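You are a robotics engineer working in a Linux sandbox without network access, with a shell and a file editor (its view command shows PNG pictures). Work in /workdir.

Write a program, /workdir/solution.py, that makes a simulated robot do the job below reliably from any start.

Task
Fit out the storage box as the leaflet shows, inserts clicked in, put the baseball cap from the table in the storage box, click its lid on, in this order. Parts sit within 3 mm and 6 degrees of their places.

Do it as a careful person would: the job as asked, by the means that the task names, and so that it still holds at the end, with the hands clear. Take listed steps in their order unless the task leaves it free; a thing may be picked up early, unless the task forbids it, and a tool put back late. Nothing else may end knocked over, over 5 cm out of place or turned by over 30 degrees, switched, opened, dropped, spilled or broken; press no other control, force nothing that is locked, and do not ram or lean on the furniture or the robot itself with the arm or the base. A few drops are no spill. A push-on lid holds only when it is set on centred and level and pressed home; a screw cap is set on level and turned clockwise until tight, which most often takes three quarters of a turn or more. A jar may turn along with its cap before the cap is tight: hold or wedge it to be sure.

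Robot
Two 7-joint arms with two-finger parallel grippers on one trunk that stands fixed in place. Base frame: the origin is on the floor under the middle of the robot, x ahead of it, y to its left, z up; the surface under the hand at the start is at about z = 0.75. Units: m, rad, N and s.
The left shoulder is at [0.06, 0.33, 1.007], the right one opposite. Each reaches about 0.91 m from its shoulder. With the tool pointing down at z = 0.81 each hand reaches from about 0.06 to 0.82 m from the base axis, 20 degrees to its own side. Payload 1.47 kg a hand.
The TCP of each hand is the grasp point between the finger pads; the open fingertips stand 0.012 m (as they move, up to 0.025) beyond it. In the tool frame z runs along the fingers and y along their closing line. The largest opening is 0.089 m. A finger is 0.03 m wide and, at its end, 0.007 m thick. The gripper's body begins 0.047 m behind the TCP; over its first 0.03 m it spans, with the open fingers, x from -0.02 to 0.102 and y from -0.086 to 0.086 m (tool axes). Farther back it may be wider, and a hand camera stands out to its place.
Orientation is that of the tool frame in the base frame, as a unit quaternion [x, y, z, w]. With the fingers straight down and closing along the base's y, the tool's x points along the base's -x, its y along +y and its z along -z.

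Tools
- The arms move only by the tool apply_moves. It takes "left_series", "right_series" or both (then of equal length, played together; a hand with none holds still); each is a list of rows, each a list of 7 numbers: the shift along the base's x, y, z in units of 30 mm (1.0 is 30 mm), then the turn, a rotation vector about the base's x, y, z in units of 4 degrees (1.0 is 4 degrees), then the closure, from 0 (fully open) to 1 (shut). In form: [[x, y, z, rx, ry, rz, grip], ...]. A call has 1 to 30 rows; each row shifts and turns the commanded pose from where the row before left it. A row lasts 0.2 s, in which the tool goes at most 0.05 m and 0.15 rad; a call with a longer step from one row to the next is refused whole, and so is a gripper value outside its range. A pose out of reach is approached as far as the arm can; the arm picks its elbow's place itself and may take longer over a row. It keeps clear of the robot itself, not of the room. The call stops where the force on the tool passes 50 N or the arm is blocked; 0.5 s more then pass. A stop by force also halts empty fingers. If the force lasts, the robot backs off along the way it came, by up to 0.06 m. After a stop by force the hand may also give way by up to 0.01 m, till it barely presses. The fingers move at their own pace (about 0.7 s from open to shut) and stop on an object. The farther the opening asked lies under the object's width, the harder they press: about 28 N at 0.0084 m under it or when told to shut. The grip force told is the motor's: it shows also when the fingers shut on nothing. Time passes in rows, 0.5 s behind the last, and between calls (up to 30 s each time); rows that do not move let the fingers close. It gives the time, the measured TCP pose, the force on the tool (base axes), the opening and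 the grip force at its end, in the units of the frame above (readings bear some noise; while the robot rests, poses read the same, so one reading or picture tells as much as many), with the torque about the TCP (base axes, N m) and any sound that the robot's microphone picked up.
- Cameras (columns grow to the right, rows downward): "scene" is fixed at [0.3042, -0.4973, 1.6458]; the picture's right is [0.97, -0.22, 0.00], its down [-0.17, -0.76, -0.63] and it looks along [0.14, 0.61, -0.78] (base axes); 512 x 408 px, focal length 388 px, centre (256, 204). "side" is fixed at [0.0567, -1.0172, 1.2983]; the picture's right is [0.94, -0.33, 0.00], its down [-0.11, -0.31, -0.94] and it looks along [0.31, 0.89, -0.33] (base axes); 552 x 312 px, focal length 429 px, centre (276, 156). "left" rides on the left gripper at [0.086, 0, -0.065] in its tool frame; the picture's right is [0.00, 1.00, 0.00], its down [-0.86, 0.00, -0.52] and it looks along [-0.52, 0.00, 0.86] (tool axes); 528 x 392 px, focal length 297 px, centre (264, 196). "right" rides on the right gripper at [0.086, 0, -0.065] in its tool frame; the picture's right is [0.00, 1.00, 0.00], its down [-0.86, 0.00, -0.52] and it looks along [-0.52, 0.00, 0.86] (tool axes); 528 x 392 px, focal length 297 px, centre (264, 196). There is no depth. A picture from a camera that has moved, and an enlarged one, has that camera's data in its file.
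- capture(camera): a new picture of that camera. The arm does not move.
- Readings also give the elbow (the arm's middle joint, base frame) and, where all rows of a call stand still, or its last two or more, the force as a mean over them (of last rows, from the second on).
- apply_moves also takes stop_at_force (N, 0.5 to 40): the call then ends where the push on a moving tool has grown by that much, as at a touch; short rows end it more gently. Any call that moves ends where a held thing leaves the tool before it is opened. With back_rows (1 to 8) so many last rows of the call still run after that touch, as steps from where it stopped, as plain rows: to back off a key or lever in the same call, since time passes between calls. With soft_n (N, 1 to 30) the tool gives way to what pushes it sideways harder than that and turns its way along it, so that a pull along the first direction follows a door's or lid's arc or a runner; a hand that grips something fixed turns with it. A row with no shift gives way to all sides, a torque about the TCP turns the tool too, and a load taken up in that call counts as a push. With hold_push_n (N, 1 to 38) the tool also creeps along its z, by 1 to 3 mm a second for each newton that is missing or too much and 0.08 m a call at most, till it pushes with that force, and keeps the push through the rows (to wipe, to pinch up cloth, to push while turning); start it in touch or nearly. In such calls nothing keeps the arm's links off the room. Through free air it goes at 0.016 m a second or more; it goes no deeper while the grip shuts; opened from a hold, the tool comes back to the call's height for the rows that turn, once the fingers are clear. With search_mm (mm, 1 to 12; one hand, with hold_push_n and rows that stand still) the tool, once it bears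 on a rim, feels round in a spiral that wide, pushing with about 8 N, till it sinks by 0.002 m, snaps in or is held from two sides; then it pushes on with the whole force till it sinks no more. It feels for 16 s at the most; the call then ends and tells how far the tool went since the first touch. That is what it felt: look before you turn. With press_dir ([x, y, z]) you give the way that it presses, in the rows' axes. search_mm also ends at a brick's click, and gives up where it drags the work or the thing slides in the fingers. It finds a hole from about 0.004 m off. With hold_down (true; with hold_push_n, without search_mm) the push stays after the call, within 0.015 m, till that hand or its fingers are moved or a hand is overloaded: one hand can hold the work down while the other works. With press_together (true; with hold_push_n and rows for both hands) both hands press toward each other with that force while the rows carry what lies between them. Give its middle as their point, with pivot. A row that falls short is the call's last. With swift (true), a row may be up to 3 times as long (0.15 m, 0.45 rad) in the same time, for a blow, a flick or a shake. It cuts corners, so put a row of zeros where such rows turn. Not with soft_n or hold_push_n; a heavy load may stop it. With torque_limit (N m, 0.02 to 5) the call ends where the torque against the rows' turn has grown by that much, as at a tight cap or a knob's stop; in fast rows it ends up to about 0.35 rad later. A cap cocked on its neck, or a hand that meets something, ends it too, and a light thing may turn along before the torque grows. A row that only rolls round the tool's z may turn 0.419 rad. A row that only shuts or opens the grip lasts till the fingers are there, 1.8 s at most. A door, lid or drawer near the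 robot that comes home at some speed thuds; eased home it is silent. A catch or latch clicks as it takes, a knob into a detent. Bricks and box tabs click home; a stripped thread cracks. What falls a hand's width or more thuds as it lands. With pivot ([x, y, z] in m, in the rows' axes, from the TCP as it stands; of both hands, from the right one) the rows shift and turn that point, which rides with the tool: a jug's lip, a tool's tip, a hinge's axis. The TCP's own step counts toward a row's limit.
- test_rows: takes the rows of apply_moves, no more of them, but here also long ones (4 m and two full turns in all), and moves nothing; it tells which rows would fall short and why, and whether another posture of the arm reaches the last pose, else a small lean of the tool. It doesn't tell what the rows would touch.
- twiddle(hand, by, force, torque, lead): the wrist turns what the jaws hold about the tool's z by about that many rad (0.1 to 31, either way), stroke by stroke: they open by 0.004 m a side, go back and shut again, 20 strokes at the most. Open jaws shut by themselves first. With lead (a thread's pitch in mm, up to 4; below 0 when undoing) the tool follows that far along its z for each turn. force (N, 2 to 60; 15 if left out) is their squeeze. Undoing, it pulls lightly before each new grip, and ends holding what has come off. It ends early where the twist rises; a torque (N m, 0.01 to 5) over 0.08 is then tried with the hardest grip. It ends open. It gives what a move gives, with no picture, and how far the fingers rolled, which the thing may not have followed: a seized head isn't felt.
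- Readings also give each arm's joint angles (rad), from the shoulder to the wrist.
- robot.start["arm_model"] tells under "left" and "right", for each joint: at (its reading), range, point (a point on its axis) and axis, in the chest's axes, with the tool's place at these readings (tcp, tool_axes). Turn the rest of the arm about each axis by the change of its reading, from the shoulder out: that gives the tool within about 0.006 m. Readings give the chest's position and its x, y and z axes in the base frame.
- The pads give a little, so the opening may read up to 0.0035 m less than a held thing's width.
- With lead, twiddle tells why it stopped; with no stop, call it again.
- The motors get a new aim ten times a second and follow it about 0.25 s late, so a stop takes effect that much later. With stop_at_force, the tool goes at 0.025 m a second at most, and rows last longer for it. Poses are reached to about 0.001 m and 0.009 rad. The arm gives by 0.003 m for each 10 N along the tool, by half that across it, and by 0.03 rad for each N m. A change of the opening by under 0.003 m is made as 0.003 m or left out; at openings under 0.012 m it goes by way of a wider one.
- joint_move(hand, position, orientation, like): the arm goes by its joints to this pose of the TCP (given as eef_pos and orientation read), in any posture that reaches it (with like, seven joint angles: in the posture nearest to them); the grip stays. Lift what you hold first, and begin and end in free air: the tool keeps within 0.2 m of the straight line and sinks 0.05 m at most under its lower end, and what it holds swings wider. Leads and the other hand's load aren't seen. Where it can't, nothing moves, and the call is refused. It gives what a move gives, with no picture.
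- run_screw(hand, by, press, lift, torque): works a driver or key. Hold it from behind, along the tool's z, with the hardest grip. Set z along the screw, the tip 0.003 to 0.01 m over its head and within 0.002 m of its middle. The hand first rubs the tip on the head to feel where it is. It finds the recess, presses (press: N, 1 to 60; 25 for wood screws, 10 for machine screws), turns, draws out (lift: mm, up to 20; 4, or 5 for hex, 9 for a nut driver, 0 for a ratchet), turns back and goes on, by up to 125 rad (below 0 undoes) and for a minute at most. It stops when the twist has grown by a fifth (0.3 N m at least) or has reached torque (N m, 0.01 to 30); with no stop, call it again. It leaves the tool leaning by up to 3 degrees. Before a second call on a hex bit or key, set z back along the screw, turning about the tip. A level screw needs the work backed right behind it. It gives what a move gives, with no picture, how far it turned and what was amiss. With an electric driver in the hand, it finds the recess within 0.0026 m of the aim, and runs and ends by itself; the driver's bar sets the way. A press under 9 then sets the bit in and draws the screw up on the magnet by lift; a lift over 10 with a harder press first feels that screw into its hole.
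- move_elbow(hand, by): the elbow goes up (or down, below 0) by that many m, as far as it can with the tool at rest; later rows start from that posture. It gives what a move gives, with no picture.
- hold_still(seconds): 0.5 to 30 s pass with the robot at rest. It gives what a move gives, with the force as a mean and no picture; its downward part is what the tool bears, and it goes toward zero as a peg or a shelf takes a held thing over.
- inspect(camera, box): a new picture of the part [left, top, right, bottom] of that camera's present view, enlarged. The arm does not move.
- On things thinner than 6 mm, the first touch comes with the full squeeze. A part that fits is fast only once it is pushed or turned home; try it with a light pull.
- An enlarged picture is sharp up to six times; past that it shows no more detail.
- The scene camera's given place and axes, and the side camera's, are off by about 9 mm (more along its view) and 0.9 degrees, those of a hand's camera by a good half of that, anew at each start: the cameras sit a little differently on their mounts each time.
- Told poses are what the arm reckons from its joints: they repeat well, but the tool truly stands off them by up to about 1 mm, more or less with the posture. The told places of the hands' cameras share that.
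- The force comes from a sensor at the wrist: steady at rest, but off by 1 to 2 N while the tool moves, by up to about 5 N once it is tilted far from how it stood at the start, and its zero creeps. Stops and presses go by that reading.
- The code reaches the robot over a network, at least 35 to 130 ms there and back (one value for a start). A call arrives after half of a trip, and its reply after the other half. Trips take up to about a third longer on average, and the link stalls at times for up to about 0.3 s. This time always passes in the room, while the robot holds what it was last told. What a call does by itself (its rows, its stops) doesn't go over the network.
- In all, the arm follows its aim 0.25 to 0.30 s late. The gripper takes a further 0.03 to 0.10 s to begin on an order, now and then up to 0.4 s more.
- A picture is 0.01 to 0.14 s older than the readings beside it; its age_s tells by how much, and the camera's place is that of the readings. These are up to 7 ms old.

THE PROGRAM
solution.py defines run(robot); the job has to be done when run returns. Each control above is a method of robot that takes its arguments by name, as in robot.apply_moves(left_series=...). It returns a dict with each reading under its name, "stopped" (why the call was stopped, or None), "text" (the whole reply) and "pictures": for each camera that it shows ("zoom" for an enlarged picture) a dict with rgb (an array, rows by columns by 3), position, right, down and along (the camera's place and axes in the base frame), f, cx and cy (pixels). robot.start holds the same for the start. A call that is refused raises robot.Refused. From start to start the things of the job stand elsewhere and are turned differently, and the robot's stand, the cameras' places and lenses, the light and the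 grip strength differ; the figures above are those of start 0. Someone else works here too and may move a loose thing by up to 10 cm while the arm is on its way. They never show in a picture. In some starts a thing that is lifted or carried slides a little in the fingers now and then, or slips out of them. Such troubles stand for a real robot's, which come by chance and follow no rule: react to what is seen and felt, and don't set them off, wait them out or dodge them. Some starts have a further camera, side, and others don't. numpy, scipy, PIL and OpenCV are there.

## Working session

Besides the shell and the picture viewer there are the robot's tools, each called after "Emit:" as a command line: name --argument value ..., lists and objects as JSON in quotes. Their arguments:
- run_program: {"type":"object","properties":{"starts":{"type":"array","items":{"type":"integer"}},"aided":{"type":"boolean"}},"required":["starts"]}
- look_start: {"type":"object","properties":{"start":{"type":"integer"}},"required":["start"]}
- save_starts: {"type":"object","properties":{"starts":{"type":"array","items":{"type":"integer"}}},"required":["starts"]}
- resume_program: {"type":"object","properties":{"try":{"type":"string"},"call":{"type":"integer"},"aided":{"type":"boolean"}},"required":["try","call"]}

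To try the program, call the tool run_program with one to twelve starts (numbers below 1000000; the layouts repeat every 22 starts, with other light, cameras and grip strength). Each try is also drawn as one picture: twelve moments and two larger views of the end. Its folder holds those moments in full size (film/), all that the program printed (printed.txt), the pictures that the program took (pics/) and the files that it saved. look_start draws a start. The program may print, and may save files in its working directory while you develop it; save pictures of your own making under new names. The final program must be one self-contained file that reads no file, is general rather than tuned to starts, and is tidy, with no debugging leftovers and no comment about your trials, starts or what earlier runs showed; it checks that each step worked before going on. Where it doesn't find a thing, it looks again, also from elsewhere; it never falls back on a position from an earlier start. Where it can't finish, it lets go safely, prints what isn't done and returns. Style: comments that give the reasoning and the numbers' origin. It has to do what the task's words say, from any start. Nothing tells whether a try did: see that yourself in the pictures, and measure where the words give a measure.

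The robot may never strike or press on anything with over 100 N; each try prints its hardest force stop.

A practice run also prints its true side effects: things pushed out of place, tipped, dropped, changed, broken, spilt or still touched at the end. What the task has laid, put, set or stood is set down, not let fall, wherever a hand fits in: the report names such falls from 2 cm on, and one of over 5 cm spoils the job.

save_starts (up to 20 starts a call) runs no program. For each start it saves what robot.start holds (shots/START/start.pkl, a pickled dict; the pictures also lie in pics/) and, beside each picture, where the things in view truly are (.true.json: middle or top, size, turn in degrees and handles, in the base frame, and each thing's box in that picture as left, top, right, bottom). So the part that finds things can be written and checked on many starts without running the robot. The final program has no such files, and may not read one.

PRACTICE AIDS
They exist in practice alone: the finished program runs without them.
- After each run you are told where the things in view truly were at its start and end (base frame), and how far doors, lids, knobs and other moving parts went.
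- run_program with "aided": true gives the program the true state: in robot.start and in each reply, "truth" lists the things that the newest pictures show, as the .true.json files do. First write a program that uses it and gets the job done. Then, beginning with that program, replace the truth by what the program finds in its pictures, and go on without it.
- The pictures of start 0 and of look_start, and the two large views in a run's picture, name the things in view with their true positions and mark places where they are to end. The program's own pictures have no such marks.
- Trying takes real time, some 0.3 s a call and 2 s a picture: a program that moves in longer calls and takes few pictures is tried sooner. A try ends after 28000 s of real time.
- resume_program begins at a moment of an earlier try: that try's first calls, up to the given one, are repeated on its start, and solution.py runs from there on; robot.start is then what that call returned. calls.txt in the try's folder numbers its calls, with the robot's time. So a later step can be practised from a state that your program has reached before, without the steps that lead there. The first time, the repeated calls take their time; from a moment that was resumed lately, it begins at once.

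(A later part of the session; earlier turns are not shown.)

```bash
cd /workdir && cat src/d_plan.py
```

```text
# ---------------------------------------------------------------- planning grips

@lru_cache(None)
def hand_points(gap):
    """Points all over the fingers, the gripper, its camera and the wrist, in the tool frame."""
    linkage = np.interp(gap, [0.004, 0.040, OPEN_GAP], [0.0586, 0.073, 0.086])
    body = np.array([[[-0.016, -linkage, -0.075], [0.016, linkage, -0.040]],
                     [[-0.037, -0.060, -0.160], [0.037, 0.060, -0.060]],
                     [[-0.057, -0.025, -0.135], [-0.037, 0.025, -0.100]],         # the box on its back
                     [[0.068, -0.018, -0.160], [0.104, 0.018, -0.047]],           # the camera on its stalk
                     [[-0.055, -0.055, -0.300], [0.055, 0.055, -0.160]]])
    grids = [np.meshgrid(*(np.linspace(a, b, int((b - a) / step) + 2) for a, b in zip(*block)))
             for blocks, step in ((finger_blocks(gap), 0.008), (body, 0.02)) for block in blocks]
    return np.concatenate([np.stack(grid, -1).reshape(-1, 3) for grid in grids])


class Ground:
    """Heights on a grid over the table: of the floor that parts may lie on, and of all that stands on it.
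    What clears them where it ends up also clears them on its way straight down."""
    CELL, CORNER, SHAPE = 0.002, np.array([0.0, -0.8]), (900, 560)
    MARGINS = (0.002, 0.005, 0.010, 0.020, 0.040)

    def __init__(self):
        self.floor = np.full(self.SHAPE, TABLE, np.float32)
        self.top = self.floor.copy()
        self.widened = {}

    def cells(self, points):
        cells = np.round((np.asarray(points)[..., :2] - self.CORNER) / self.CELL).astype(np.int32)
        return np.clip(cells, 0, np.array(self.SHAPE[::-1], np.int32) - 1)

    def cover(self, points):
        return cv2.fillConvexPoly(np.zeros(self.SHAPE, np.uint8), cv2.convexHull(self.cells(points)), 1) > 0

    def stand(self, points, top=None):
        """Enter a convex thing, as high all over as its highest point."""
        cover = self.cover(points)
        self.top[cover] = np.maximum(self.top[cover], points[:, 2].max() if top is None else top)

    def hollow(self, points):
        """Enter a level surface in place of whatever stood there before."""
        self.top[self.cover(points)] = points[:, 2].mean()

    def lay(self, points):
        """Enter a level surface that parts may lie on."""
        self.hollow(points)
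        self.floor[self.cover(points)] = points[:, 2].mean()

    def floor_at(self, points):
        return self.floor[tuple(self.cells(points).T[::-1])]

    def in_box(self, points):
        return (self.floor_at(points) == np.float32(TABLE + BOX_FLOOR + PLATE)).any()

    def bears_flat(self, part):
        """Whether a part surely lies level. A picture tells the rest's tilt to 3 degrees and the others' only to 7,
        but mostly a tilt comes from lying half on the board, or on something in the box."""
        propped = self.floor_at(part.corners).max() > self.floor_at(part.t) or self.in_box(part.t)
        return not propped and abs(wrap(part.pose.tilt, 180)) < (6 if part.kind is Rest else 14)

    def depth(self, points, margin):
        """How far the points would have to rise to clear everything within a margin sideways."""
        if margin not in self.widened:
            size = 2 * round(margin / self.CELL) + 1
            self.widened[margin] = cv2.dilate(self.top, cv2.getStructuringElement(cv2.MORPH_ELLIPSE, (size, size)))
        return (self.widened[margin][tuple(self.cells(points).T[::-1])] - points[:, 2]).max()

    def room(self, points):
        """The widest of the margins by which the points stay clear of everything sideways; 0 if none."""
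        return max(takewhile(lambda margin: self.depth(points, margin) < -0.0005, self.MARGINS), default=0.0)

    def over(self, poses, points):
        """A path through the poses' places, raised till the tool's points pass 2 cm over and beside everything.
        It stays as low as that allows, so that what slips out has no great way to fall."""
        heights = np.array([pose.t[2] + self.depth(pose(points), 0.020) + 0.020 for pose in poses])
        heights[[0, -1]] = np.maximum(heights[[0, -1]], [poses[0].t[2], poses[-1].t[2]])
        # The arm cuts corners, so it climbs a step early, and by 25 mm a step at most.
        steps = np.abs(np.subtract.outer(*[np.arange(len(poses))] * 2))
        heights = (heights - 0.025 * np.maximum(steps - 1, 0)).max(axis=1)
        climb = np.arange(poses[0].t[2], heights[0] - 1e-4, 0.02)
        return [Pose(pose.R, (*pose.t[:2], z)) for pose, z in zip(poses[:1] * len(climb) + poses, np.r_[climb, heights])]

    def stance(self, part):
        """A frame at the part's underside, level for all but a slanting support; its x runs along the part.
        The floor's height is surer than a picture's, unless the part is clearly propped up."""
        if part.kind is Support and part.pose.tilt > 6:
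            return part.pose
        floor, underside = self.floor_at(part.pose.t), part.pose.t[2] - (0 if part.kind is Support else part.height / 2)
        yaw = bearing(part.pose.R[:, 2]) if part.lying else part.pose.yaw if part.kind in (Rest, Support) else 0.0
        return Pose.level(*part.pose.t[:2], floor if underside < floor + 0.003 else underside, yaw)


def chart_ground(board, box, cap, parts, fitted):
    """The ground with these things on it; `fitted` is the support's pose once it is in the box."""
    ground = Ground()
    ground.lay(board(BOARD_OUTLINE[0]))
    # The leaflet leans behind the box. It is given a wide berth, since it is not measured.
    ground.stand(box.t + np.array([[x, y, 0.4] for x in (0.24, 0.6) for y in (-0.17, 0.3)]))
    ground.stand(box(rounded_rectangle(0.113, 0.180, 0.050, BOX_RIM)[0]))
    for inset, z in ((0.0, 0.075), (0.0035, 0.050), (0.007, 0.027)):          # its walls taper
        ground.hollow(box(rounded_rectangle(0.105 - inset, 0.172 - inset, 0.040, z)[0]))
    ground.lay(box(rounded_rectangle(0.094, 0.161, 0.040, BOX_FLOOR + PLATE)[0]))
    if fitted is not None:
        for x in (-RIB_X, RIB_X):
            ground.stand(fitted([[x + side, y, RIB_TOP] for side in (-0.002, 0.002) for y in RIB_SPAN]))
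        for centre in SOCKETS:
            ground.stand(fitted(circle(0.0137, SOCKET_TOP, centre)[0]))
        for centre in RING_PEGS + [(x, REST_SEAT[1]) for x in (-0.022, 0.022)]:
            ground.stand(fitted(circle(0.005, 0.0165, centre)[0]))
    if cap is not None:
        ground.stand(cap.outline, TABLE + 0.06)
    for part in parts:
        ground.stand(part.corners)
    return ground


class Grip:
    """One way to take a part, in the frame of its stance. The fingers' lowest corner is `clear` above the
    underside, the middle of their tips `ahead` of the point `at`. They come down `spare` wider than needed
    and `short` of their place, and go the rest of the way level.
    seats: the part can go into the box like this. put_lean: the hand's lean for setting it down."""

    def __init__(self, part, facing, lean, clear, ahead=0.0, at=(0, 0), width=None, spare=0.016, short=0.0,
                 seats=False, put_lean=None, cost=0.0):
        self.lean, self.short, self.seats, self.cost = lean, short, seats, cost + (spare < 0.01) + 100 * short
        self.put_lean = lean if put_lean is None else put_lean
        self.width = round(width or part.kind.width, 3)
        self.opening = self.width + spare
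        R = hand(facing, lean)
        lowest = (block_corners(finger_blocks(self.width)) @ R[2]).min()
        reach = ahead - tip_depth(self.width) * np.sin(np.radians(lean))
        self.tool = Pose(R, reach * heading(facing) + [*at, clear - lowest])
        self.lowered = self.tool.shifted(-short * heading(facing))
        if part.lying:
            inside = Pose(axes_from(heading(0), -UP), part.height / 2 * UP)
        else:
            inside = Pose.level(0, 0, part.kind.middle, 0 if part.kind is Support else facing)
        self.held = self.tool.inverse() * (inside * OVER if part.upside_down else inside)


def proper_grips(part, flat):
    """The ways of taking a part that seat it or turn it. The leans that seat it keep the camera and the
    gripper's back off the box's walls: 15 degrees across the box, 25 along it."""
    for spare in (0.016, 0.008):
        grip = partial(Grip, part, spare=spare)
        if part.kind is Support:
            # By a rib, where its arch is high. The wrist can't roll to face the robot, so in the box the
            # hand faces the ribs' end.
            for x, y, lean in product((-RIB_X, RIB_X), (0.040, 0.025, 0.055), (0, 15)):
                yield grip(90, lean, 0.018, at=(x, y), seats=True, cost=40 * abs(y - 0.04) + lean / 50)
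        elif part.lying:
            # A quarter turn about the closing line raises the end that the hand faces. Leaning back by more than
            # 25 degrees would put the camera on the table, forward by more than 65 the gripper's back.
            for facing in (0,) if part.sure else (0, 180):
                yield grip(facing, -25, 0.002, 0.003, put_lean=65)
        elif part.upside_down:
            # Set down tilted by 50 degrees or more it falls on its side, and which way its top then points is known.
            for facing, lean in product(range(0, 360, 15), (25, 35)):
                yield grip(facing, lean, 0.013, 0.005, put_lean=-25, cost=(35 - lean) / 20)
        elif flat and part.kind is Rest:
            # The higher grip gets the fingers over the board's edge.
            for facing, clear in product((0, 180), (0.003, 0.0095)):
                yield grip(facing, 15, clear, seats=True, cost=200 * clear)
        elif flat:
            # A capsule's lower 13 mm stay free for the socket, which is 9.4 mm deep.
            for facing in range(0, 360, 15):
                yield grip(facing, 25, *((0.013, 0.005) if part.kind is Capsule else (0.0015, 0.006)), seats=True)


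def rough_grips(part, _):
    """Many more ways, good only for getting a part into the open. Gripped askew, it turns as the fingers shut."""
    leans, spares = (-25, -10, 0, 10, 25, 40, 55), (0.016, 0.008)
    if part.kind is Support:
        for x, y, facing, lean, spare in product((-RIB_X, RIB_X), (0.040, 0.025, 0.055), (90, -90), (0, 15, -15), spares):
            yield Grip(part, facing, lean, 0.018, at=(x, y), spare=spare, cost=40 * abs(y - 0.04) + abs(lean) / 50)
        return
    for facing in (0, 15, -15, 180, 165, -165) if part.kind is Rest else range(0, 360, 15):
        along, across = np.abs(heading(facing)[:2])
        askew = across if part.lying or part.kind is Rest else 0
        # A finger is as wide as a capsule is long, so the same stretch of either comes between the two.
        width = part.kind.width * along + 2 * min(0.015, part.kind.middle if part.lying else 1) * across if askew else None
        offsets = (0, -0.025, 0.025) if part.kind is Rest else (0, -0.007, 0.007)
        # The tips have to pass a lying cylinder's axis. Coming down short gets them under the box's flared wall.
        for lean, offset, share, spare, short in product(leans, offsets, (0.12, 0.35, 0.6)[:3 - part.lying], spares, (0, 0.025)):
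            for ahead in {lean / 4 * MM + offset, min(0, lean / 4 * MM) + min(0, offset)}:
                yield Grip(part, facing, lean, share * part.height, ahead, width=width, spare=spare, short=short,
                           cost=5 * share + abs(lean - 15) / 40 + 150 * abs(ahead - lean / 4 * MM) + 2 * askew * (along + 0.5))


def free_grips(arm, part, ground, grips):
    """Those of the grips that the arm can make without touching anything else, best first."""
    stance, rated = ground.stance(part), []
    for grip in grips(part, ground.bears_flat(part)):
        tool = stance * grip.lowered
        if not (grip.short and ground.in_box(part.t)):
            room = ground.room(tool(np.r_[hand_points(grip.opening), hand_points(grip.width)]))
            if room:
                rated.append((grip.cost + 0.008 / room + abs(arm.roll(tool)) / 120, grip, tool))
    for _, grip, tool in sorted(rated, key=lambda r: r[0]):
        if arm.reaches(tool, ground) and arm.reaches(Pose(tool.R, (*tool.t[:2], TRAVEL))):
            yield grip


def settled(kind, pose, floor, sure):
    """How a part that is let go in this pose comes to rest on a floor."""
    axis = pose.R[:, 2]
    if Part(kind, pose).lying:
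        return Part(kind, Pose(axes_from(axis * [1, 1, 0], UP), (*pose.t[:2], floor + kind.width / 2)), sure=sure)
    return Part(kind, Pose.level(*pose.t[:2], floor + kind.middle, pose.yaw), sure=sure)


def free_spot(arm, arms, part, grip, ground, nearest_x):
    """Where to set a part down in the open, so that the next grip stands it up or takes it to the box: the
    tool's pose and the part as it will lie there, or None. The spots lie where both arms (left first) reach."""
    kind, rated = part.kind, []
    for x, y, roll in product(np.arange(nearest_x, 0.62, 0.03), np.arange(-0.21, 0.22, 0.03),
                              range(-150, 151, 15 if kind is Support else 50)):
        R = hand(arm.azimuth(np.array([x, y, 0])) + roll, grip.put_lean) @ grip.held.R
        corners = kind.corners @ R.T
        footprint = np.concatenate([share * corners for share in np.linspace(0, 1, 6)]) * [1, 1, 0] + [x, y, 0]
        floors = ground.floor_at(np.r_[footprint, corners + 0.012 * unit(corners) + [x, y, 0]])
        # Small parts need a level floor; the support may lie over the board's edge.
        if kind is not Support and np.ptp(floors) > 0.001 or ground.in_box(footprint):
            continue
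        room = ground.room(footprint + (floors.max() + 0.002) * UP)
        if room > 0.005:
            pose = Pose(R, (x, y, floors.max() - corners[:, 2].min()))
            rated.append((0.04 / room + 8 * np.hypot(x - 0.47, y) + abs(roll) / 120, pose, floors.max()))
    for _, pose, floor in sorted(rated, key=lambda r: r[0])[:300]:
        tool, after = pose * grip.held.inverse(), settled(kind, pose, floor, part.sure)
        if ground.room(tool(hand_points(grip.opening))) > 0.002 and arm.reaches(tool, ground):
            if any(any(free_grips(other, after, ground, proper_grips)) for other in arms[:1 + after.lying]):
                return tool, after
    return None


# The lid has no handle and is wider than the jaws. It is pinched flat at its near left corner, where
# that stands out over the table's edge. It is hollow and would droop between flat pads. With its skirt
# behind the pads, which end 42 mm from the tips, the lower finger curls up into the hollow and holds it
# within 10 degrees of level, and it can't slide out.
LID_PINCH, LID_GAP = 0.051, 0.012
LID_CARRY = TABLE + 0.23      # its far corner, 0.38 m out, clears the rim even if it droops by twice as much
LID_SEAT = 0.093              # its lower edge above the table when it lies on the box
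# That hold only lets go downward, so the lid is laid on the long rims with the pinched end standing out
# by the finger's length, and slid home along them.
LID_OUT = 0.066
LID_LAID = Pose.level(0, -LID_OUT, LID_SEAT)
SIDEWAYS = np.array([-1.3, 1.1, 0.05, 1.15, 1.4, 1.7, -0.7])      # the left arm's posture for a level hand there


def lid_grip(angle):
    """The tool in the lid's frame, its fingers level and turned that far from the lid's length towards the robot's right."""
    half_x, half_y, radius = LID_SIZE
    along = heading(90 - angle)
    corner = np.array([radius - half_x, radius - half_y, LID_TOP / 2])
    return Pose(np.c_[np.cross(UP, along), UP, along], corner + (LID_PINCH - radius - tip_depth(LID_GAP)) * along)


def plan_lid(arm, lid, box, edge, nearest_x):
    """Where to slide the lid, and the grip on it, so that the arm is neither stretched at the table's edge
    nor folded up at the box. Nearer than nearest_x it would stand out over the table's near edge as well,
    and tip; farther than the box it would come near the leaflet."""
    rated = []
    if abs(wrap(lid.yaw + 90)) > 8:
        lid = Pose.level(*lid.t, -90)
    slides = [x - lid.t[0] for x in [lid.t[0], *np.arange(nearest_x, box.t[0], 0.03)] if x > nearest_x - 0.01]
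    for angle, slide in product(range(15, 76, 5), slides):
        grip = lid_grip(angle)
        low = (lid * grip)(hand_points(0.045))
        outward = edge + 0.008 - low[low[:, 2] < TABLE + 0.004, 1].min()
        place = lid.shifted([slide, max(outward, min(0, edge - 0.04 - lid.t[1])), 0])
        if place.t[1] > edge - 0.035:            # it would tip off
            continue
        pick, put = place * grip, box * LID_LAID * grip
        back = -pick.R[:, 2]
        for spare in (0.035, 0.015):
            out = spare * heading(arm.azimuth(pick((0, 0, -0.25))))
            postures = [SIDEWAYS]
            for pose in (pick.shifted(out), pick.shifted(0.06 * back + out), pick.shifted((LID_CARRY - TABLE) * UP),
                         put, put.shifted(-0.066 * put.R[:, 2])):
                postures.append(arm.chain.solve(pose, postures[-1]))
                if postures[-1] is None:
                    break
            else:
                folded = max(0, postures[-1][3] - 2.7)
                rated.append((8 * folded + abs(angle - 35) / 40 + 10 * abs(slide) + 0.02 / spare, place, grip))
                break
    if not rated:
        raise Trouble("the arm can't both take the lid where it lies and reach the box with it")
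    return min(rated, key=lambda r: r[0])[1:]


def way_out(arm, corners, cap, box):
    """The shortest level shift that draws the lifted support out from under the cap and stays off the box."""
    def hull(points):
        return cv2.convexHull(points[:, :2].astype(np.float32))

    def meets(points, outline):
        return cv2.intersectConvexConvex(hull(points), hull(outline))[0] > 0

    walls = box(rounded_rectangle(0.110, 0.177, 0.050, 0)[0])
    for distance, direction in product(np.arange(0, 0.17, 0.02), range(0, 360, 15)):
        by = distance * heading(direction)
        if not meets(corners + by, cap.outline) and not (distance and meets(np.r_[corners + by / 8, corners + by], walls)):
            if not distance or arm.reaches(arm.pose.shifted(by)):
                return by
    return np.zeros(3)
```

```bash
cd /workdir && sed -n 1,330p src/e_job.py
```

```text
# ---------------------------------------------------------------- the job

# Points that the cameras are held over, from this height, when a thing is looked for. Together the views
# take in all of the table that the arms reach.
LOOKOUTS = [np.array([x, y, TABLE]) for x, y in ((0.42, -0.36), (0.45, -0.12), (0.35, -0.55), (0.70, -0.25), (0.50, 0.0),
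                                                 (0.58, 0.30), (0.72, 0.05), (0.32, 0.15), (0.50, 0.62))]
LOOKOUT_HEIGHT = 0.42
PARKED = {"left": Pose(hand(30, 20), (0.42, 0.55, 1.02)), "right": Pose(hand(-40, 20), (0.36, -0.58, 1.02))}
INSERTS = [(Rest, REST_SEAT)] + [(Ring, peg) for peg in RING_PEGS] + [(Capsule, socket) for socket in SOCKETS]
PLAY = 0.004                  # of the support in the box, each way
TRIES = 14                    # a step
FIRM = 46                     # N: push fits take up to 45, and the robot stops itself at 50


class Job:
    """What is known of the things on the table, and the steps of the job."""

    def __init__(self, robot):
        readings = dict(robot.start, stopped=None)
        self.robot = robot
        self.left, self.right = Arm(robot, "left", readings), Arm(robot, "right", readings)
        self.arm = self.left                      # the one at work
        self.board = self.box = self.cap = self.support = None
        self.loose, self.seated = [], []          # parts seen lying about; (kind, seat) of those that are home
        self.fitted = False                       # whether the support is in the box
        self.nearest_lid = None                   # the least x at which the lid's near end is on the table
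        self.lid_lifted = False
        self.mishap = None                        # where the hand was when something last went wrong
        self.let_go = None                        # how to get the hand safely off what it is working on

    # ----- looking

    def use(self, arm):
        """Get the other arm out of this one's way."""
        other = self.right if arm is self.left else self.left
        if apart(other.pose.t, PARKED[other.side].t) > 0.02:
            other.travel(PARKED[other.side], within=0.01)
        self.arm = arm
        return arm

    def arm_near(self, point):
        """Both arms see the middle of the table; there the one at work goes on."""
        return self.left if point[1] > 0.1 else self.right if point[1] < -0.25 else self.arm

    def look_at(self, point, distance, arm=None):
        """A view of a point on the table, from as nearly straight above as the arm allows."""
        arm = self.use(arm or self.arm_near(point))
        point = np.array([*point[:2], TABLE])
        poses = (looking_at(point, distance, facing, slant)
                 for slant in (0, -15, 15, -30, 30, 45) for facing in (0, arm.azimuth(point)))
        pose = next((pose for pose in poses if arm.reaches(pose, fold=2.8)), PARKED[arm.side])
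        arm.travel(pose.shifted(max(0, TRAVEL - 0.06 - pose.t[2]) * UP))
        return arm.look()

    def search(self, name, finder, near, distance, arm=None):
        """Find a thing, first where it should be and then from each lookout, and measure it from straight above."""
        lookouts = [(point, LOOKOUT_HEIGHT) for point in sorted(LOOKOUTS, key=lambda p: apart(p, near))]
        for point, height in [(near, distance), (near, LOOKOUT_HEIGHT + 0.03)] + lookouts:
            for _ in range(3):
                found = finder(self.look_at(point, height, arm))
                if found is None:
                    break
                if height == distance and apart(found.t, point) < 0.03:
                    return found
                point, height = found.t, distance
        raise Trouble(f"the {name} is nowhere to be seen")

    def likeliest(self, point):
        """Where to look first for a thing last seen at this point: under the hand, if it has just been lost."""
        mishap, self.mishap = self.mishap, None
        return point if mishap is None else mishap

    def on_table(self, points):
        """Which points are neither on the leaflet, whose drawings look like the parts, nor beyond the table's near edge."""
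        x, y = np.moveaxis(points[..., :2], -1, 0)
        behind_box = (x > self.box.t[0] + 0.19) & (y > self.box.t[1] - 0.17) if self.box else (x > self.board.t[0] + 0.38)
        return (x > 0.15) & (y < 0.8) & ~behind_box

    def at_seat(self, kind, seat):
        # Round parts go in with the hand along the box; the rest's flat sides make it face across.
        return self.support * Pose.level(*seat, PLATE + kind.middle, 0 if kind is Rest else 90)

    def note_parts(self, view):
        """Enter the loose parts that a view shows, and give them. Those that are gone from it are struck out."""
        seen = [part for kind in (Rest, Ring, Capsule) for part in find_parts(kind, view) if self.on_table(part.t)
                and not any(kind is part.kind and apart(part.t, self.at_seat(kind, seat).t) < 0.012 for kind, seat in self.seated)]
        for new, old in product(seen, self.loose):
            if old.sure and new.kind is old.kind and apart(old.t, new.t) < 0.025:
                new.follow(old)
        self.loose = seen + [old for old in self.loose if old.shows_in(view) or not view.shows(old.corners).all()
                             if all(new.kind is not old.kind or apart(old.t, new.t) > 0.02 for new in seen)]
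        return seen

    def note_support(self, pose):
        self.support = Pose.level(*pose.t, pose.yaw)
        if self.fitted:
            # The box's own lines are too faint to better the 4 mm that the support can be off its middle.
            self.box = Pose.level(*pose.t[:2], TABLE, wrap(pose.yaw + 90, 180) - 90)

    def track_support(self, view, shifts=(0,)):
        """Follow the support's small shifts; tells whether it was seen about where it was."""
        fits = [fit_pose([view], self.support.shifted([x, y, 0]), support_contours, [0.003, 0.003, 0.001, 0.2, 0.2, 1], (8, 4, 2, 2))
                for x, y in product(shifts, shifts)]
        pose, share, count = max(fits, key=lambda fit: fit[1])
        if share < 0.55 or count < 40:
            return False
        self.note_support(pose)
        return True

    def locate_support(self, near):
        pose = self.search("crown support", find_support, near, 0.36, self.left)
        self.note_support(pose)
        return Part(Support, pose)

    def locate_box(self):
        if self.fitted:
            self.locate_support(self.support.t)
        else:
            self.box = self.search("box", lambda view: find_clear(view, BOX_LINES, TABLE), self.box.t, 0.38, self.left)

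    def locate_cap(self, near):
        self.cap = self.search("cap", lambda view: find_cap(view, self.on_table), near, 0.36, self.left)

    def seek(self, kind):
        """A loose part of this kind, freshly measured."""
        if kind is Support:
            return self.locate_support(self.likeliest(self.support.t))
        known = [part for part in self.loose if part.kind is kind]
        near = self.likeliest(max(known, key=lambda part: (part.sure, part.t[1])).t if known else self.board.t)

        def finder(view):
            seen = [part for part in self.note_parts(view) if part.kind is kind]
            return min(seen, key=lambda part: apart(part.t, near), default=None)

        return self.search(kind.name, finder, near, 0.25)

    def survey(self):
        """Calibrate both hand cameras and find everything but the lid."""
        views = []
        for arm, points in ((self.right, LOOKOUTS[:4]), (self.left, LOOKOUTS[4:])):
            self.use(arm)
            pictures, places = [], []
            for point in points:
                arm.travel(looking_at(point, LOOKOUT_HEIGHT, 0))
                pictures.append(arm.picture())
                places.append(arm.pose.t)
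                if len(pictures) > 1 and calibrate(arm.eye, pictures):
                    break
            else:
                raise Trouble(f"the {arm.side} camera doesn't show its fingers clearly")
            balance(arm.eye, pictures)
            views += [View(picture, arm.eye, tcp) for picture, tcp in zip(pictures, places)]
        self.board = find_board(views) or self.search("board", lambda view: find_board([view]), LOOKOUTS[1], LOOKOUT_HEIGHT)
        # The closer looks begin from what these views show, or else from beside the board.
        beside = Pose(None, self.board.t + [0.2, 0.3, 0])
        self.support = next(filter(None, map(find_support, views[::-1])), self.board)
        self.box = find_clear(views[-1], BOX_LINES, TABLE) or beside
        self.locate_box()
        for view in views:
            self.note_parts(view)
        self.locate_cap(next(filter(None, (find_cap(view, self.on_table) for view in views[::-1])), beside).t)

    def ground(self):
        seated = [Part(kind, self.at_seat(kind, seat)) for kind, seat in self.seated]
        return chart_ground(self.board, self.box, self.cap, self.loose + seated, self.support if self.fitted else None)

    # ----- taking, carrying and setting down

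    def reach_down(self, arm, target, ground, within=0.003):
        """Come down to a pose: briskly while there is room all round, feeling the way where there isn't."""
        tight = ground.depth(target(hand_points(round(arm.gap, 3))), 0.010) + 0.010
        arm.travel(target.shifted(max(0, tight) * UP), within)
        if tight > 0:
            arm.move(target, 0.005, within, guard=8)

    def pick(self, arm, part, grip, ground):
        """Take a part and lift it clear. Gives its pose in the tool's frame."""
        self.use(arm).open_to(grip.opening)
        self.reach_down(arm, ground.stance(part) * grip.lowered.shifted(0.05 * UP), ground)
        view = arm.look()
        seen = Part.fitted(part.kind, view, [part.pose], [0.005] * 3 + [5] * 3, (10, 5, 2, 2))
        if seen.share < 0.6 or apart(seen.t, part.t) > 0.012:
            # A part that leans on something may fit badly and still be there.
            if seen.share > 0.6 or not part.shows_in(view):
                raise Trouble(f"the {part.kind.name} is no longer where it was")
            seen = part
        stance = ground.stance(seen)
        lowered, tool = stance * grip.lowered, stance * grip.tool
        arm.move(stance * grip.lowered.shifted(0.035 * UP), 0.01, 0.0015)
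        arm.move(lowered, 0.004, 0.001, guard=8)
        if grip.short:
            arm.move(tool, 0.004, 0.001, guard=8)
        arm.open_to(part.kind.width - SQUEEZE)
        if not arm.gripping:
            raise Trouble(f"the fingers missed the {part.kind.name}")
        self.let_go = lambda: self.set_down(arm, part.kind, grip.held, lowered, grip.opening, ground)
        if grip.short:
            arm.shift(lowered.t - tool.t + 0.003 * UP, 0.006)
        arm.shift(0.03 * UP, 0.006)
        if part.kind is Support:
            arm.shift(way_out(arm, seen.corners, self.cap, self.box))
        return grip.held

    def carry(self, arm, kind, held, target, height, ground):
        """Carry a part to that height above a pose: low over the table if the arm can keep to that line and
        go on down from there, else by the joints."""
        points = np.r_[hand_points(kind.width), held(kind.corners), held(0.5 * kind.corners)]
        path = ground.over(arm.line_to(target.shifted(height * UP), 0.03), points)
        if arm.can_follow(path + [target]):
            arm.follow(path)
        else:
            arm.travel(Pose(target.R, (*target.t[:2], max(TRAVEL, path[-1].t[2]))))
        arm.move(path[-1], 0.012, 0.002)

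    def set_down(self, arm, kind, held, tool, opening, ground):
        """Carry a part to where it stands with the tool about at this pose, lower it till it does, and let go."""
        self.carry(arm, kind, held, tool, 0.03, ground)
        arm.move(tool.shifted(0.012 * UP), 0.005, 0.0015, guard=6)
        arm.touch(0.024)
        self.release(arm, opening)

    def release(self, arm, opening):
        self.let_go = None
        arm.open_to(opening)
        arm.shift(0.045 * UP, 0.006)

    def set_aside(self, part, ground):
        """Put a part down in the open, turned if need be, a step nearer to how the left hand has to take it."""
        arms = [self.left, self.right]
        for grips, arm in product((proper_grips, rough_grips), sorted(arms, key=lambda arm: arm is not self.arm)):
            for grip in islice(free_grips(arm, part, ground, grips), 4):
                spot = free_spot(arm, arms, part, grip, ground, self.board.t[0] - 0.06)
                if spot:
                    self.set_down(arm, part.kind, self.pick(arm, part, grip, ground), spot[0], grip.opening, ground)
                    if part.kind is Support:
                        self.support = spot[1].pose
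                    else:
                        self.loose.append(spot[1])
                    self.mishap = spot[1].t
                    arm.open_to(OPEN_GAP)
                    return True
        return False

    def fetch(self, kind):
        """Get a part of this kind into the left hand, held as it has to go in. Gives its pose in the tool's frame."""
        for _ in range(5):
            part = self.seek(kind)
            self.loose = [other for other in self.loose if other is not part]
            ground = self.ground()
            grip = next((grip for grip in free_grips(self.left, part, ground, proper_grips) if grip.seats), None)
            if grip:
                return self.pick(self.left, part, grip, ground)
            if not self.set_aside(part, ground):
                # What is in the way may have been moved since it was seen.
                self.loose += [part] * (kind is not Support)
                self.locate_box()
                self.locate_cap(self.cap.t)
                raise Trouble(f"neither hand can get at the {kind.name}")
        raise Trouble(f"the {kind.name} won't lie so that it can be taken")

    def in_hand(self, view, kind, held):
        """Where a part really sits in the left hand; as it was believed to, if the view doesn't tell."""
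        tool = self.left.pose
        guesses = [tool * held.nudged(np.multiply(kind.slide, [k, k, 0, 0, 0, 0])) for k in (0, -1.5, 1.5)]
        part = Part.fitted(kind, view, guesses, kind.slide, (10, 5, 2, 2), kind.held_contours)
        return tool.inverse() * part.pose if part.share > 0.5 else held

    def fingertips_on(self, point, R, gap):
        """Set the fingertips' lowest edge down on a point. Gives how far above it they met something, or None."""
        left = self.left
        left.rise(min(left.pose.t[2] + 0.02, point[2] + 0.045))
        left.open_to(gap)
        tool = Pose(R, point - R @ [-0.012 if R[2, 0] > 0.1 else 0, 0, tip_depth(gap)])
        left.travel(tool.shifted(0.03 * UP))
        left.move(tool.shifted(0.014 * UP), 0.005, 0.0008, guard=6)
        return left.pose.t[2] - tool.t[2] if left.touch(0.022) else None

    # ----- the inserts

    def place_support(self):
        left = self.left
        if self.mishap is not None:
            self.locate_box()
        held = self.fetch(Support)
        goal = self.box.shifted(BOX_FLOOR * UP)
        self.carry(left, Support, held, goal * held.inverse(), 0.115, self.ground())
        tool = goal * self.in_hand(left.look(), Support, held).inverse()
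        left.move(tool.shifted(0.115 * UP), within=0.001)
        left.move(tool.shifted(0.016 * UP), 0.005, 0.001, guard=4)
        if not left.touch(0.030):
            raise Trouble("the support meets no floor")
        # Opened any wider, the gripper's linkage would meet the box's wall.
        self.release(left, 0.011)
        left.rise()
        left.open_to(OPEN_GAP)
        support = self.locate_support(goal.t)
        if apart(support.t, goal.t) > 0.015 or support.pose.tilt > 3 or abs(wrap(support.pose.yaw - goal.yaw)) > 5:
            raise Trouble("the support doesn't lie flat on the box's floor")
        self.fitted = True
        self.note_support(support.pose)
        # The cap may have lain on the support and been drawn along.
        self.locate_cap(self.cap.t)

    def insert(self, kind, seat):
        left = self.left
        if self.mishap is not None:
            self.locate_box()
        held = self.fetch(kind)

        def aim(height):
            return (self.at_seat(kind, seat) * held.inverse()).shifted(height * UP)

        self.carry(left, kind, held, aim(0), 0.11, self.ground())
        view = left.look()
        held = self.in_hand(view, kind, held)
        if not self.track_support(view):
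            raise Trouble("the support is no longer where it was")
        left.snapped = False
        # Pegs and sockets take a part from 2 mm off. One that has slid unseen is off the way the hand faces.
        for shift in (0, 0.003, -0.003):
            left.move(aim(0.025), 0.012, 0.0015)
            view = left.look()
            held = self.in_hand(view, kind, held)
            self.track_support(view)
            left.move(aim(0.018).shifted(shift * self.at_seat(kind, seat).R[:, 0]), 0.004, 0.0006)
            if left.touch(0.026) and left.pose.t[2] < aim(0.006).t[2]:
                break
        else:
```

```bash
cd /workdir && sed -n 330,650p src/e_job.py; cat dev2.py
```

```text
        else:
            raise Trouble(f"the {kind.name} doesn't go into its seat")
        # A firm push would slide it in the grip, so that is left to the fingertips.
        left.press(6)
        home = Pose.level(*(left.pose * held).t[:2], self.at_seat(kind, seat).t[2])
        self.release(left, kind.width + 0.005)
        rise = self.fingertips_on(home((0, 0, kind.middle)), hand(facing_of(left.pose.R), 15), max(0, kind.width - 0.026))
        if rise is None or abs(rise) > 0.005:
            raise Trouble(f"the {kind.name} is not felt in its seat")
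        if not left.snapped:
            left.press(10 if kind is Rest else FIRM)       # the rest only sits on its pegs
        left.shift(0.03 * UP)
        if kind is not Rest and not left.snapped:
            self.loose.append(Part(kind, home * OVER, sure=kind is Capsule))
            raise Trouble(f"the {kind.name} doesn't click in this way up")
        self.seated.append((kind, seat))
        left.rise()
        left.open_to(OPEN_GAP)

    def check_inserts(self):
        """Look that all are still home, and fit again any that has been knocked out."""
        self.locate_box()
        view = self.left.look()
        for kind, seat in INSERTS:
            part = Part.fitted(kind, view, [self.at_seat(kind, seat)], [0.002] * 3 + [1] * 3, (3, 2, 2))
            print("check", kind.name, part.share, part.t - self.at_seat(kind, seat).t, part.shows_in(view))
            if (kind, seat) in self.seated and part.share < 0.4 and not part.shows_in(view):
                self.seated.remove((kind, seat))
        for kind, seat in INSERTS:
            if (kind, seat) not in self.seated:
                self.insert(kind, seat)

    def centre_support(self):
        """The support can slide PLAY each way from the box's middle, more than the 3 mm allowed, and the clear
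        walls can't be seen well enough to centre it. So it is held by a ring and pushed till the box slides
        along with it, and then drawn back by its play; first across the box, then along it."""
        left = self.left
        ring = Part(Ring, self.at_seat(Ring, RING_PEGS[0]))
        grip = Grip(ring, self.box.yaw + 90, 25, 0.003, 0.006, spare=0.010)
        tool = grip.tool.shifted(ring.t - Ring.middle * UP)
        left.open_to(grip.opening)
        self.reach_down(left, tool, self.ground(), 0.001)
        left.open_to(grip.width - SQUEEZE)
        if not left.gripping:
            raise Trouble("the fingers missed the ring")
        for way in self.box.R.T[:2]:
            start = left.pose
            for distance in (2 * PLAY + 0.002, PLAY + 0.002):
                left.move(start.shifted(distance * way), 0.002, 0.0006)
        self.release(left, grip.opening)
        left.rise()
        left.open_to(OPEN_GAP)
        self.locate_box()

    # ----- the cap

    def put_cap(self):
        left = self.left
        self.locate_cap(self.likeliest(self.cap.t))
        facing = wrap(self.cap.yaw, 180)
        if apart(self.cap.pinch, self.box.t) < 0.12:          # the hand fits into the box only lengthwise
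            facing = self.box.yaw + 90

        def pinching(R):
            return Pose(R, (self.cap.pinch - R @ [0, 0, tip_depth(0)]) * [1, 1, 0] + (TABLE + 0.024) * UP)

        R = next((R for R in (hand(facing, lean) for lean in (25, 35, 45, 10)) if left.reaches(pinching(R))), None)
        if R is None:
            raise Trouble("the cap is out of reach")
        left.open_to(0.06)
        self.reach_down(left, pinching(R).shifted(0.08 * UP), self.ground())
        again = find_cap(left.look(), self.on_table)
        if again is None or apart(again.pinch, self.cap.pinch) > 0.05:
            raise Trouble("the cap is no longer where it was")
        self.cap.pinch = again.pinch
        tool = pinching(R)
        left.move(Pose(R, (*tool.t[:2], left.pose.t[2])), 0.005, guard=8)
        left.touch(left.pose.t[2] - tool.t[2] + 0.01)
        left.open_to(0)
        print("cap pinch", left.pose.t, left.gap, left.read("grasp_force"))
        if not left.gripping:
            raise Trouble("the fingers caught no cloth")

        def put_back():
            left.move(Pose(R, (*tool.t[:2], left.pose.t[2])), 0.012)
            left.move(tool.shifted(0.035 * UP), 0.012)
            self.release(left, 0.04)

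        self.let_go = put_back
        # Pinched at the flower it hangs 155 mm. Its back lands first, and is left lying as the hand draws
        # the brim's way; that spreads it along the box.
        left.shift((TABLE + 0.29 - left.pose.t[2]) * UP, 0.012)
        back = 1 if abs(wrap(self.cap.yaw - facing)) < 90 else -1
        for y, z in ((0.04, 0.29), (0.04, 0.18), (0.008, 0.13), (-0.017, 0.10), (-0.017, 0.075)):
            left.move(Pose(hand(self.box.yaw + 90, 25), self.box((0, back * y, z))), 0.012)
        self.release(left, 0.04)
        left.rise()
        left.open_to(OPEN_GAP)
        view = self.look_at(self.box.t, 0.43, left)
        self.track_support(view)
        cap = find_cap(view, self.on_table, TABLE + BOX_RIM)
        if cap:
            print("cap in box", np.abs(self.box.inverse()(cap.outline)[:, :2]).max(axis=0))
        if cap is None or (np.abs(self.box.inverse()(cap.outline)[:, :2]) > [0.109, 0.176]).any():
            raise Trouble("the cap is not all inside the box")

    # ----- the lid

    def drag_lid(self, point, by, gap=0.06):
        """Drag the lid with the fingertips on this point of its top. Spread, they keep it from turning."""
        left = self.left
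        if self.fingertips_on(point, hand(left.azimuth(point), 15), gap) is None:
            raise Trouble("the lid is not felt where it should be")
        left.shift(-0.002 * UP)
        left.shift(by, 0.005, settle=1)
        left.shift(0.03 * UP)

    def bring_lid_to_edge(self):
        """Slide the lid till the corner to be pinched stands out. Gives its pose and the grip on it."""
        left = self.left
        near = self.box.t + [-0.05, 0.3, 0]
        for _ in range(6):
            lid = self.search("lid", lambda view: find_clear(view, LID_LINES, TABLE), near, 0.36, left)
            edge = find_table_edge(left.look(), lid)
            if edge is None:
                raise Trouble("the table's edge is not seen beside the lid")
            # The table is known to be under the board, and under the lid where that lay at first.
            self.nearest_lid = self.nearest_lid or min(lid.t[0], self.board.t[0] - 0.1 + LID_SIZE[1])
            place, grip = plan_lid(left, lid, self.box, edge, self.nearest_lid)
            print("lid", lid.t, lid.yaw, edge, place.t - lid.t, 90 - bearing(grip.R[:, 2]))
            if abs(wrap(place.yaw - lid.yaw)) > 1:
                # Drawn at one end by a single point, it turns about the other.
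                end = max(([0, y, LID_TOP] for y in (-0.11, 0.11)), key=lambda end: apart(lid(end), place(end)))
                self.drag_lid(lid(end), place(end) - lid(end), 0)
            elif apart(place.t, lid.t) > 0.004:
                # The fingertips stay on the side that has the table under it.
                by = place.t - lid.t
                self.drag_lid(lid.t + [0, -0.03, LID_TOP], by + 0.002 * unit(by))
            else:
                return lid, grip
            left.open_to(OPEN_GAP)
            near = place.t
        raise Trouble("the lid won't slide out over the table's edge")

    def lay_lid(self):
        left = self.left
        lid, grip = self.bring_lid_to_edge()
        tool = lid * grip
        back = -(LID_PINCH + 0.015) * tool.R[:, 2]
        left.open_to(0.045)
        left.rise()
        left.repose(tool.shifted(back + 0.21 * UP), SIDEWAYS)

        def put_back():
            if left.gripping:
                left.rise(LID_CARRY)
                left.move(Pose(tool.R, (*tool.t[:2], LID_CARRY)), 0.015)
                left.move(tool, 0.008)
            self.leave_lid()

        self.let_go = put_back
        left.move(tool.shifted(back + 0.03 * UP), 0.012)
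        left.move(tool.shifted(back), 0.005, 0.001, guard=8)
        # The fingers close to less than the lid's thickness once the skirt is behind the pad.
        for deeper in (0, 0.006):
            left.open_to(0.045)
            left.move(tool.shifted(deeper * tool.R[:, 2]), 0.005, 0.0015, guard=6)
            left.open_to(0)
            if 0.005 < left.gap < LID_TOP - 0.0012:
                break
        else:
            left.open_to(0.045)
            raise Trouble("the fingers have no deep hold on the lid")
        self.lid_lifted, left.snapped = True, False
        left.shift(0.03 * UP, 0.005)
        left.shift([0, -0.03, LID_CARRY - left.pose.t[2]], 0.01)
        laid = self.box * LID_LAID * grip
        left.move(Pose(laid.R, (*laid.t[:2], LID_CARRY)), 0.015, 0.001)
        left.move(laid.shifted(0.07 * UP), 0.01)
        left.shift(laid.t - left.pose.t, 0.005, stop_at_force=6)
        left.open_to(0.055)
        left.move(laid.shifted(-0.006 * UP), 0.004, guard=6)
        self.leave_lid()

    def leave_lid(self):
        """Draw the open, level fingers off the lid, and turn the hand down again."""
        left, self.let_go = self.left, None
        left.open_to(max(0.045, left.gap))
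        left.shift(-(LID_PINCH + 0.015) * left.pose.R[:, 2], 0.006)
        left.rise(TRAVEL + 0.07)
        left.travel(looking_at(self.box(LID_LAID.t * [0, 0.5, 0]), 0.45, 0))

    def lid_on_box(self, expected):
        """The lid's pose in the box's frame, or None if it is not seen lying there."""
        self.left.open_to(OPEN_GAP)
        for aside in (0, 0.05):
            view = self.look_at(self.box(expected.t / 2 + [aside, 0, 0]), 0.45, self.left)
            self.track_support(view, (0, -0.012, 0.012))
            lid = find_clear(view, LID_LINES, TABLE + LID_SEAT + 0.003, tilt=2)
            if lid and apart(lid.t, self.box.t) < 0.15:
                return self.box.inverse() * lid
        return None

    def shove_lid(self, lid, by, along=0.0):
        """Move the lid on the box by a step along the box's x or y, pushing at a point that far along the skirt.
        Pushed 6 mm farther than it needs, the skirt meets the box and squares the lid."""
        left, way = self.left, unit(by)
        point = (self.box * lid)(-way * [*LID_SIZE[:2], 0] + along * np.abs(way[[1, 0, 2]]))
        way, distance = self.box.R @ way, np.linalg.norm(by) + 0.006
        # The shut fingers come down 8 mm outside the skirt, to 8 mm under it; their edge is 15.5 mm off their middle.
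        tips = point - 0.0235 * way - 0.008 * UP
        hands = (turn(way, roll) @ hand(bearing(way) + flip) for roll in (0, 20, -20, 40, -40) for flip in (0, 180))
        tools = (Pose(R, tips - R @ [0, 0, tip_depth(0)]) for R in hands)
        tool = next((tool for tool in tools if left.reaches(tool) and left.reaches(tool.shifted(distance * way))), None)
        if tool is None:
            return self.drag_lid((self.box * lid)((0, 0, LID_TOP)), distance * way)
        left.open_to(0)
        left.travel(tool.shifted(0.045 * UP))
        left.move(tool, 0.006, 0.0015, guard=6)
        # A step in the lid's underside catches on the rim 14 mm from home, and has to be lifted 2 mm. So the
        # fingers rub up and down as they push, by less than the skirt's 7 mm so that it can't pass over the rim.
        teeth = min(6, int(distance / 0.005))
        left.shift((distance + 0.008 - 0.005 * teeth) * way, 0.005)
        up, down = np.r_[0.002 * way + 0.0017 * UP, 0, 0, 0], np.r_[-0.0005 * way - 0.00255 * UP, 0, 0, 0]
        left.play(([up] * 3 + [down] * 2) * teeth)
        left.shift(-0.008 * way)
        left.shift(0.04 * UP)

    def press_lid(self):
        left, point = self.left, self.box((0, 0, LID_SEAT + LID_TOP + 0.003))
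        if self.fingertips_on(point, hand(left.azimuth(point)), 0) is None:
            raise Trouble("the lid is not felt on the box")
        left.press(FIRM)
        left.shift(0.02 * UP)

    def close_lid(self):
        left = self.left
        lid = self.lid_on_box(LID_LAID) if self.lid_lifted else None
        if lid is None:
            self.lay_lid()
            lid = self.lid_on_box(LID_LAID) or LID_LAID
        for _ in range(8):
            # The end that is farther off to the side is seen to first, if the rim would catch there.
            end = max((-0.1, 0.1), key=lambda y: abs(lid((0, y, 0))[0]))
            aside, ahead = lid((0, end, 0))[0], lid.t[1]
            print("lid on box", lid.t, lid.yaw, lid.R[2])
            if max(abs(aside), abs(ahead)) < 0.007:
                self.press_lid()
                if left.snapped:
                    left.rise(TRAVEL + 0.1)
                    return
            if abs(aside) > 0.010 or abs(aside) > max(0.006, abs(ahead)):
                self.shove_lid(lid, [-aside, 0, 0], end)
            elif abs(ahead) > 0.006:
                self.shove_lid(lid, [0, -ahead, 0])
            else:
                # The picture can't tell so small an offset, but the side whose skirt rides on the rim is 7 mm high.
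                slope = lid.R[2, :2] * LID_SIZE[:2]
                self.shove_lid(lid, 0.003 * np.sign(lid.R[2]) * np.eye(3)[np.abs(slope).argmax()])
            lid = self.lid_on_box(Pose()) or Pose(None, LID_SEAT * UP)
        raise Trouble("the lid doesn't click")

    # ----- going through them

    def recover(self):
        """Set down what is held, and get the hand up and open."""
        arm, self.mishap = self.arm, self.arm.pose.t
        let_go, self.let_go = self.let_go, None
        if let_go and (arm.gripping or abs(arm.pose.R[2, 2]) < 0.1):
            let_go()
            self.mishap = arm.pose.t
        arm.open_to(arm.gap + 0.006)
        arm.rise()
        arm.open_to(OPEN_GAP)

    def attempt(self, name, step):
        """Try a step till it works. Slips come by chance; any other trouble ends the tries if it comes thrice running."""
        troubles, self.left.missed, self.right.missed = [], [], []
        for _ in range(TRIES):
            try:
                step()
                return True
            except (Trouble, self.robot.Refused) as trouble:
                print(f"{name}: {trouble}")
                troubles.append(trouble)
            for _ in range(2):
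                try:
                    self.recover()
                    break
                except (Trouble, self.robot.Refused) as trouble:
                    print(f"{name}, letting go: {trouble}")
            if [str(t) for t in troubles[-3:] if not isinstance(t, Slip)] == [str(troubles[-1])] * 3:
                break
        return False

    def steps(self):
        return [("looking over the table", self.survey),
                ("laying in the crown support", self.place_support),
                *((f"fitting a {kind.name}", partial(self.insert, kind, seat)) for kind, seat in INSERTS),
                ("checking the inserts", self.check_inserts),
                ("centring the crown support", self.centre_support),
                ("putting in the cap", self.put_cap),
                ("clicking the lid on", self.close_lid)]


def run(robot):
    job = Job(robot)
    steps = job.steps()
    for k, (name, step) in enumerate(steps):
        if not job.attempt(name, step):
            print("Not done: " + "; ".join(name for name, _ in steps[k:]))
            return
    print("The box is fitted out, the cap is in it and the lid is clicked on.")

# ======== development wrapper
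import pickle,traceback,time,builtins
np.set_printoptions(precision=4,suppress=True,linewidth=200)
LIMIT=1500;LOG=[];TRACE=[];STATES={};STACK=[];N=[0];TRUTH={};T=[0.]
def tr(*a): TRACE.append('%4d %6.1f %s%s'%(N[0],T[0],'  '*len(STACK),' '.join(map(str,a))))
def print(*a): tr('PRINT',*a);builtins.print(*a)
def short(x):
    if isinstance(x,Pose): return 'P(%s yaw %.1f tilt %.1f)'%(x.t,x.yaw,x.tilt)
    if isinstance(x,Part): return '%s%s%.2f%s'%(x.kind.__name__,short(x.pose),x.share,' sure'*int(x.sure))
    if isinstance(x,Cap): return 'Cap(%s pinch %s yaw %.0f)'%(x.t,x.pinch,x.yaw)
    if isinstance(x,Arm): return x.side
    if isinstance(x,Grip): return 'Grip(lean %s face %.0f open %.3f seats %s)'%(x.lean,facing_of(x.tool.R),x.opening,x.seats)
    if isinstance(x,type): return x.__name__
    if isinstance(x,(list,tuple)): return '['+' '.join(short(y) for y in x)+']'
    if isinstance(x,float): return '%.4f'%x
    if isinstance(x,(View,Ground,Job)) or callable(x): return '.'
    return str(x)
class Spy:
    def __init__(s,r): s.r=r;s.start=r.start;s.Refused=r.Refused
    def __getattr__(s,n):
        def f(**k):
            if T[0]>LIMIT: raise RuntimeError('dev time limit')
            N[0]+=1;a=getattr(s.r,n)(**k);T[0]=a.get('time_s',T[0])
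            if n not in('capture','inspect','test_rows'):
                h=k.get('hand') or ('left' if 'left_series' in k else 'right');rows=k.get(h+'_series',[])
                o=[l[:160] for l in a['text'].split('\n') if l and not l.startswith(('left_','right_','left j','right j','chest','time','stopped'))]
                tr('.',h[0],n[:5],len(rows),np.array(a[h+'_eef_pos']),'F',np.round(a[h+'_ft_force'],1),'g',a[h+'_finger_gap'],a[h+'_grasp_force'],(a['stopped'] or '')[:110],o or '')
            s.last=a;return a
        return f
def _picture(self):
    a=self.robot.capture(camera=self.side);c=dict(a['pictures'][self.side]);tt=[t for t in a.get('truth') or [] if 'centre' in t]
    LOG.append(dict(c,cam=self.side,tag='/'.join(STACK),call=N[0],read={'truth':tt},last={k:v for k,v in self.readings.items() if k not in('pictures','text','arm_model','truth')},eye=(self.eye.mount.R,self.eye.mount.t,self.eye.white)))
    ch=[]
    for t in tt:
        key=(t['name'],tuple(t['centre']),t.get('yaw'),t.get('tilt'))
        old=TRUTH.setdefault(t['name'],[])
        if not any(np.linalg.norm(np.subtract(o[1],key[1]))<.0016 and abs((o[2] or 0)-(key[2] or 0))<2 for o in old[-2:]): old.append(key);ch.append('%s %s y%s t%s'%(t['name'][-7:],t['centre'],t.get('yaw'),t.get('tilt',t.get('top_z'))))
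    tr('PIC',len(LOG)-1,self.side,'; '.join(ch));return c
Arm.picture=_picture
def spy(cls,n):
    f=getattr(cls,n)
    def g(self,*a,**k):
        tr('>',n,*map(short,a));STACK.append(n)
        try: r=f(self,*a,**k)
        finally: STACK.pop()
        if r is not None and not isinstance(r,(View,Ground)): tr('<',n,short(r))
        return r
    setattr(cls,n,g)
for n,f in list(vars(Job).items()):
    if callable(f) and n not in('__init__','attempt','steps','on_table','arm_near','use','ground','at_seat','note_support','likeliest'): spy(Job,n)
for n in('touch','press','repose'): spy(Arm,n)
def plain(x):
    if isinstance(x,Pose): return ('Pose',x.R.tolist(),x.t.tolist())
    if isinstance(x,Part): return ('Part',x.kind.__name__,plain(x.pose),bool(x.sure))
    if isinstance(x,Cap): return ('Cap',x.outline.tolist(),x.pinch.tolist(),float(x.yaw))
    if isinstance(x,Arm): return ('Arm',plain(x.eye.mount),x.eye.white.tolist(),x.closure)
    if isinstance(x,type): return ('kind',x.__name__)
    if isinstance(x,np.ndarray): return ('arr',x.tolist())
    if isinstance(x,(list,tuple)): return (type(x).__name__,[plain(y) for y in x])
    return ('v',float(x) if isinstance(x,np.floating) else x)
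def rich(p,old=None):
    k=p[0]
    if k=='Pose': return Pose(*p[1:])
    if k=='Part': return Part(globals()[p[1]],rich(p[2]),sure=len(p)>3 and p[3])
    if k=='Cap': return Cap(np.array(p[1]),np.array(p[2]),p[3])
    if k=='Arm': old.eye.mount=rich(p[1]);old.eye.white=np.array(p[2]);old.closure=p[3];return old
    if k=='kind': return globals()[p[1]]
    if k=='arr': return np.array(p[1])
    if k in('list','tuple'): return getattr(builtins,k)(rich(y) for y in p[1])
    return p[1]
RESUME=None
_run=run;_steps=Job.steps;_attempt=Job.attempt
def steps(self):
    s=_steps(self);self.k=0
    if RESUME:
        self.k,N[0],st=RESUME
        for n,p in st.items(): setattr(self,n,rich(p,getattr(self,n,None)))
    return s[self.k:]
def attempt(self,name,*a,**k):
    STATES[self.k]=(self.k,N[0],{n:plain(v) for n,v in vars(self).items() if n not in('robot','let_go','k','arm')});tr('==== step',self.k,name);self.k+=1
    return _attempt(self,name,*a,**k)
Job.steps=steps;Job.attempt=attempt
def run(robot):
    t0=time.process_time()
    try: _run(Spy(robot))
    except Exception: print(traceback.format_exc()[-900:])
    tr('cpu %.0f'%(time.process_time()-t0))
    open('trace.txt','w').write('\n'.join(TRACE)+'\n');pickle.dump(dict(log=LOG,states=STATES),open('log.pkl','wb'))
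```

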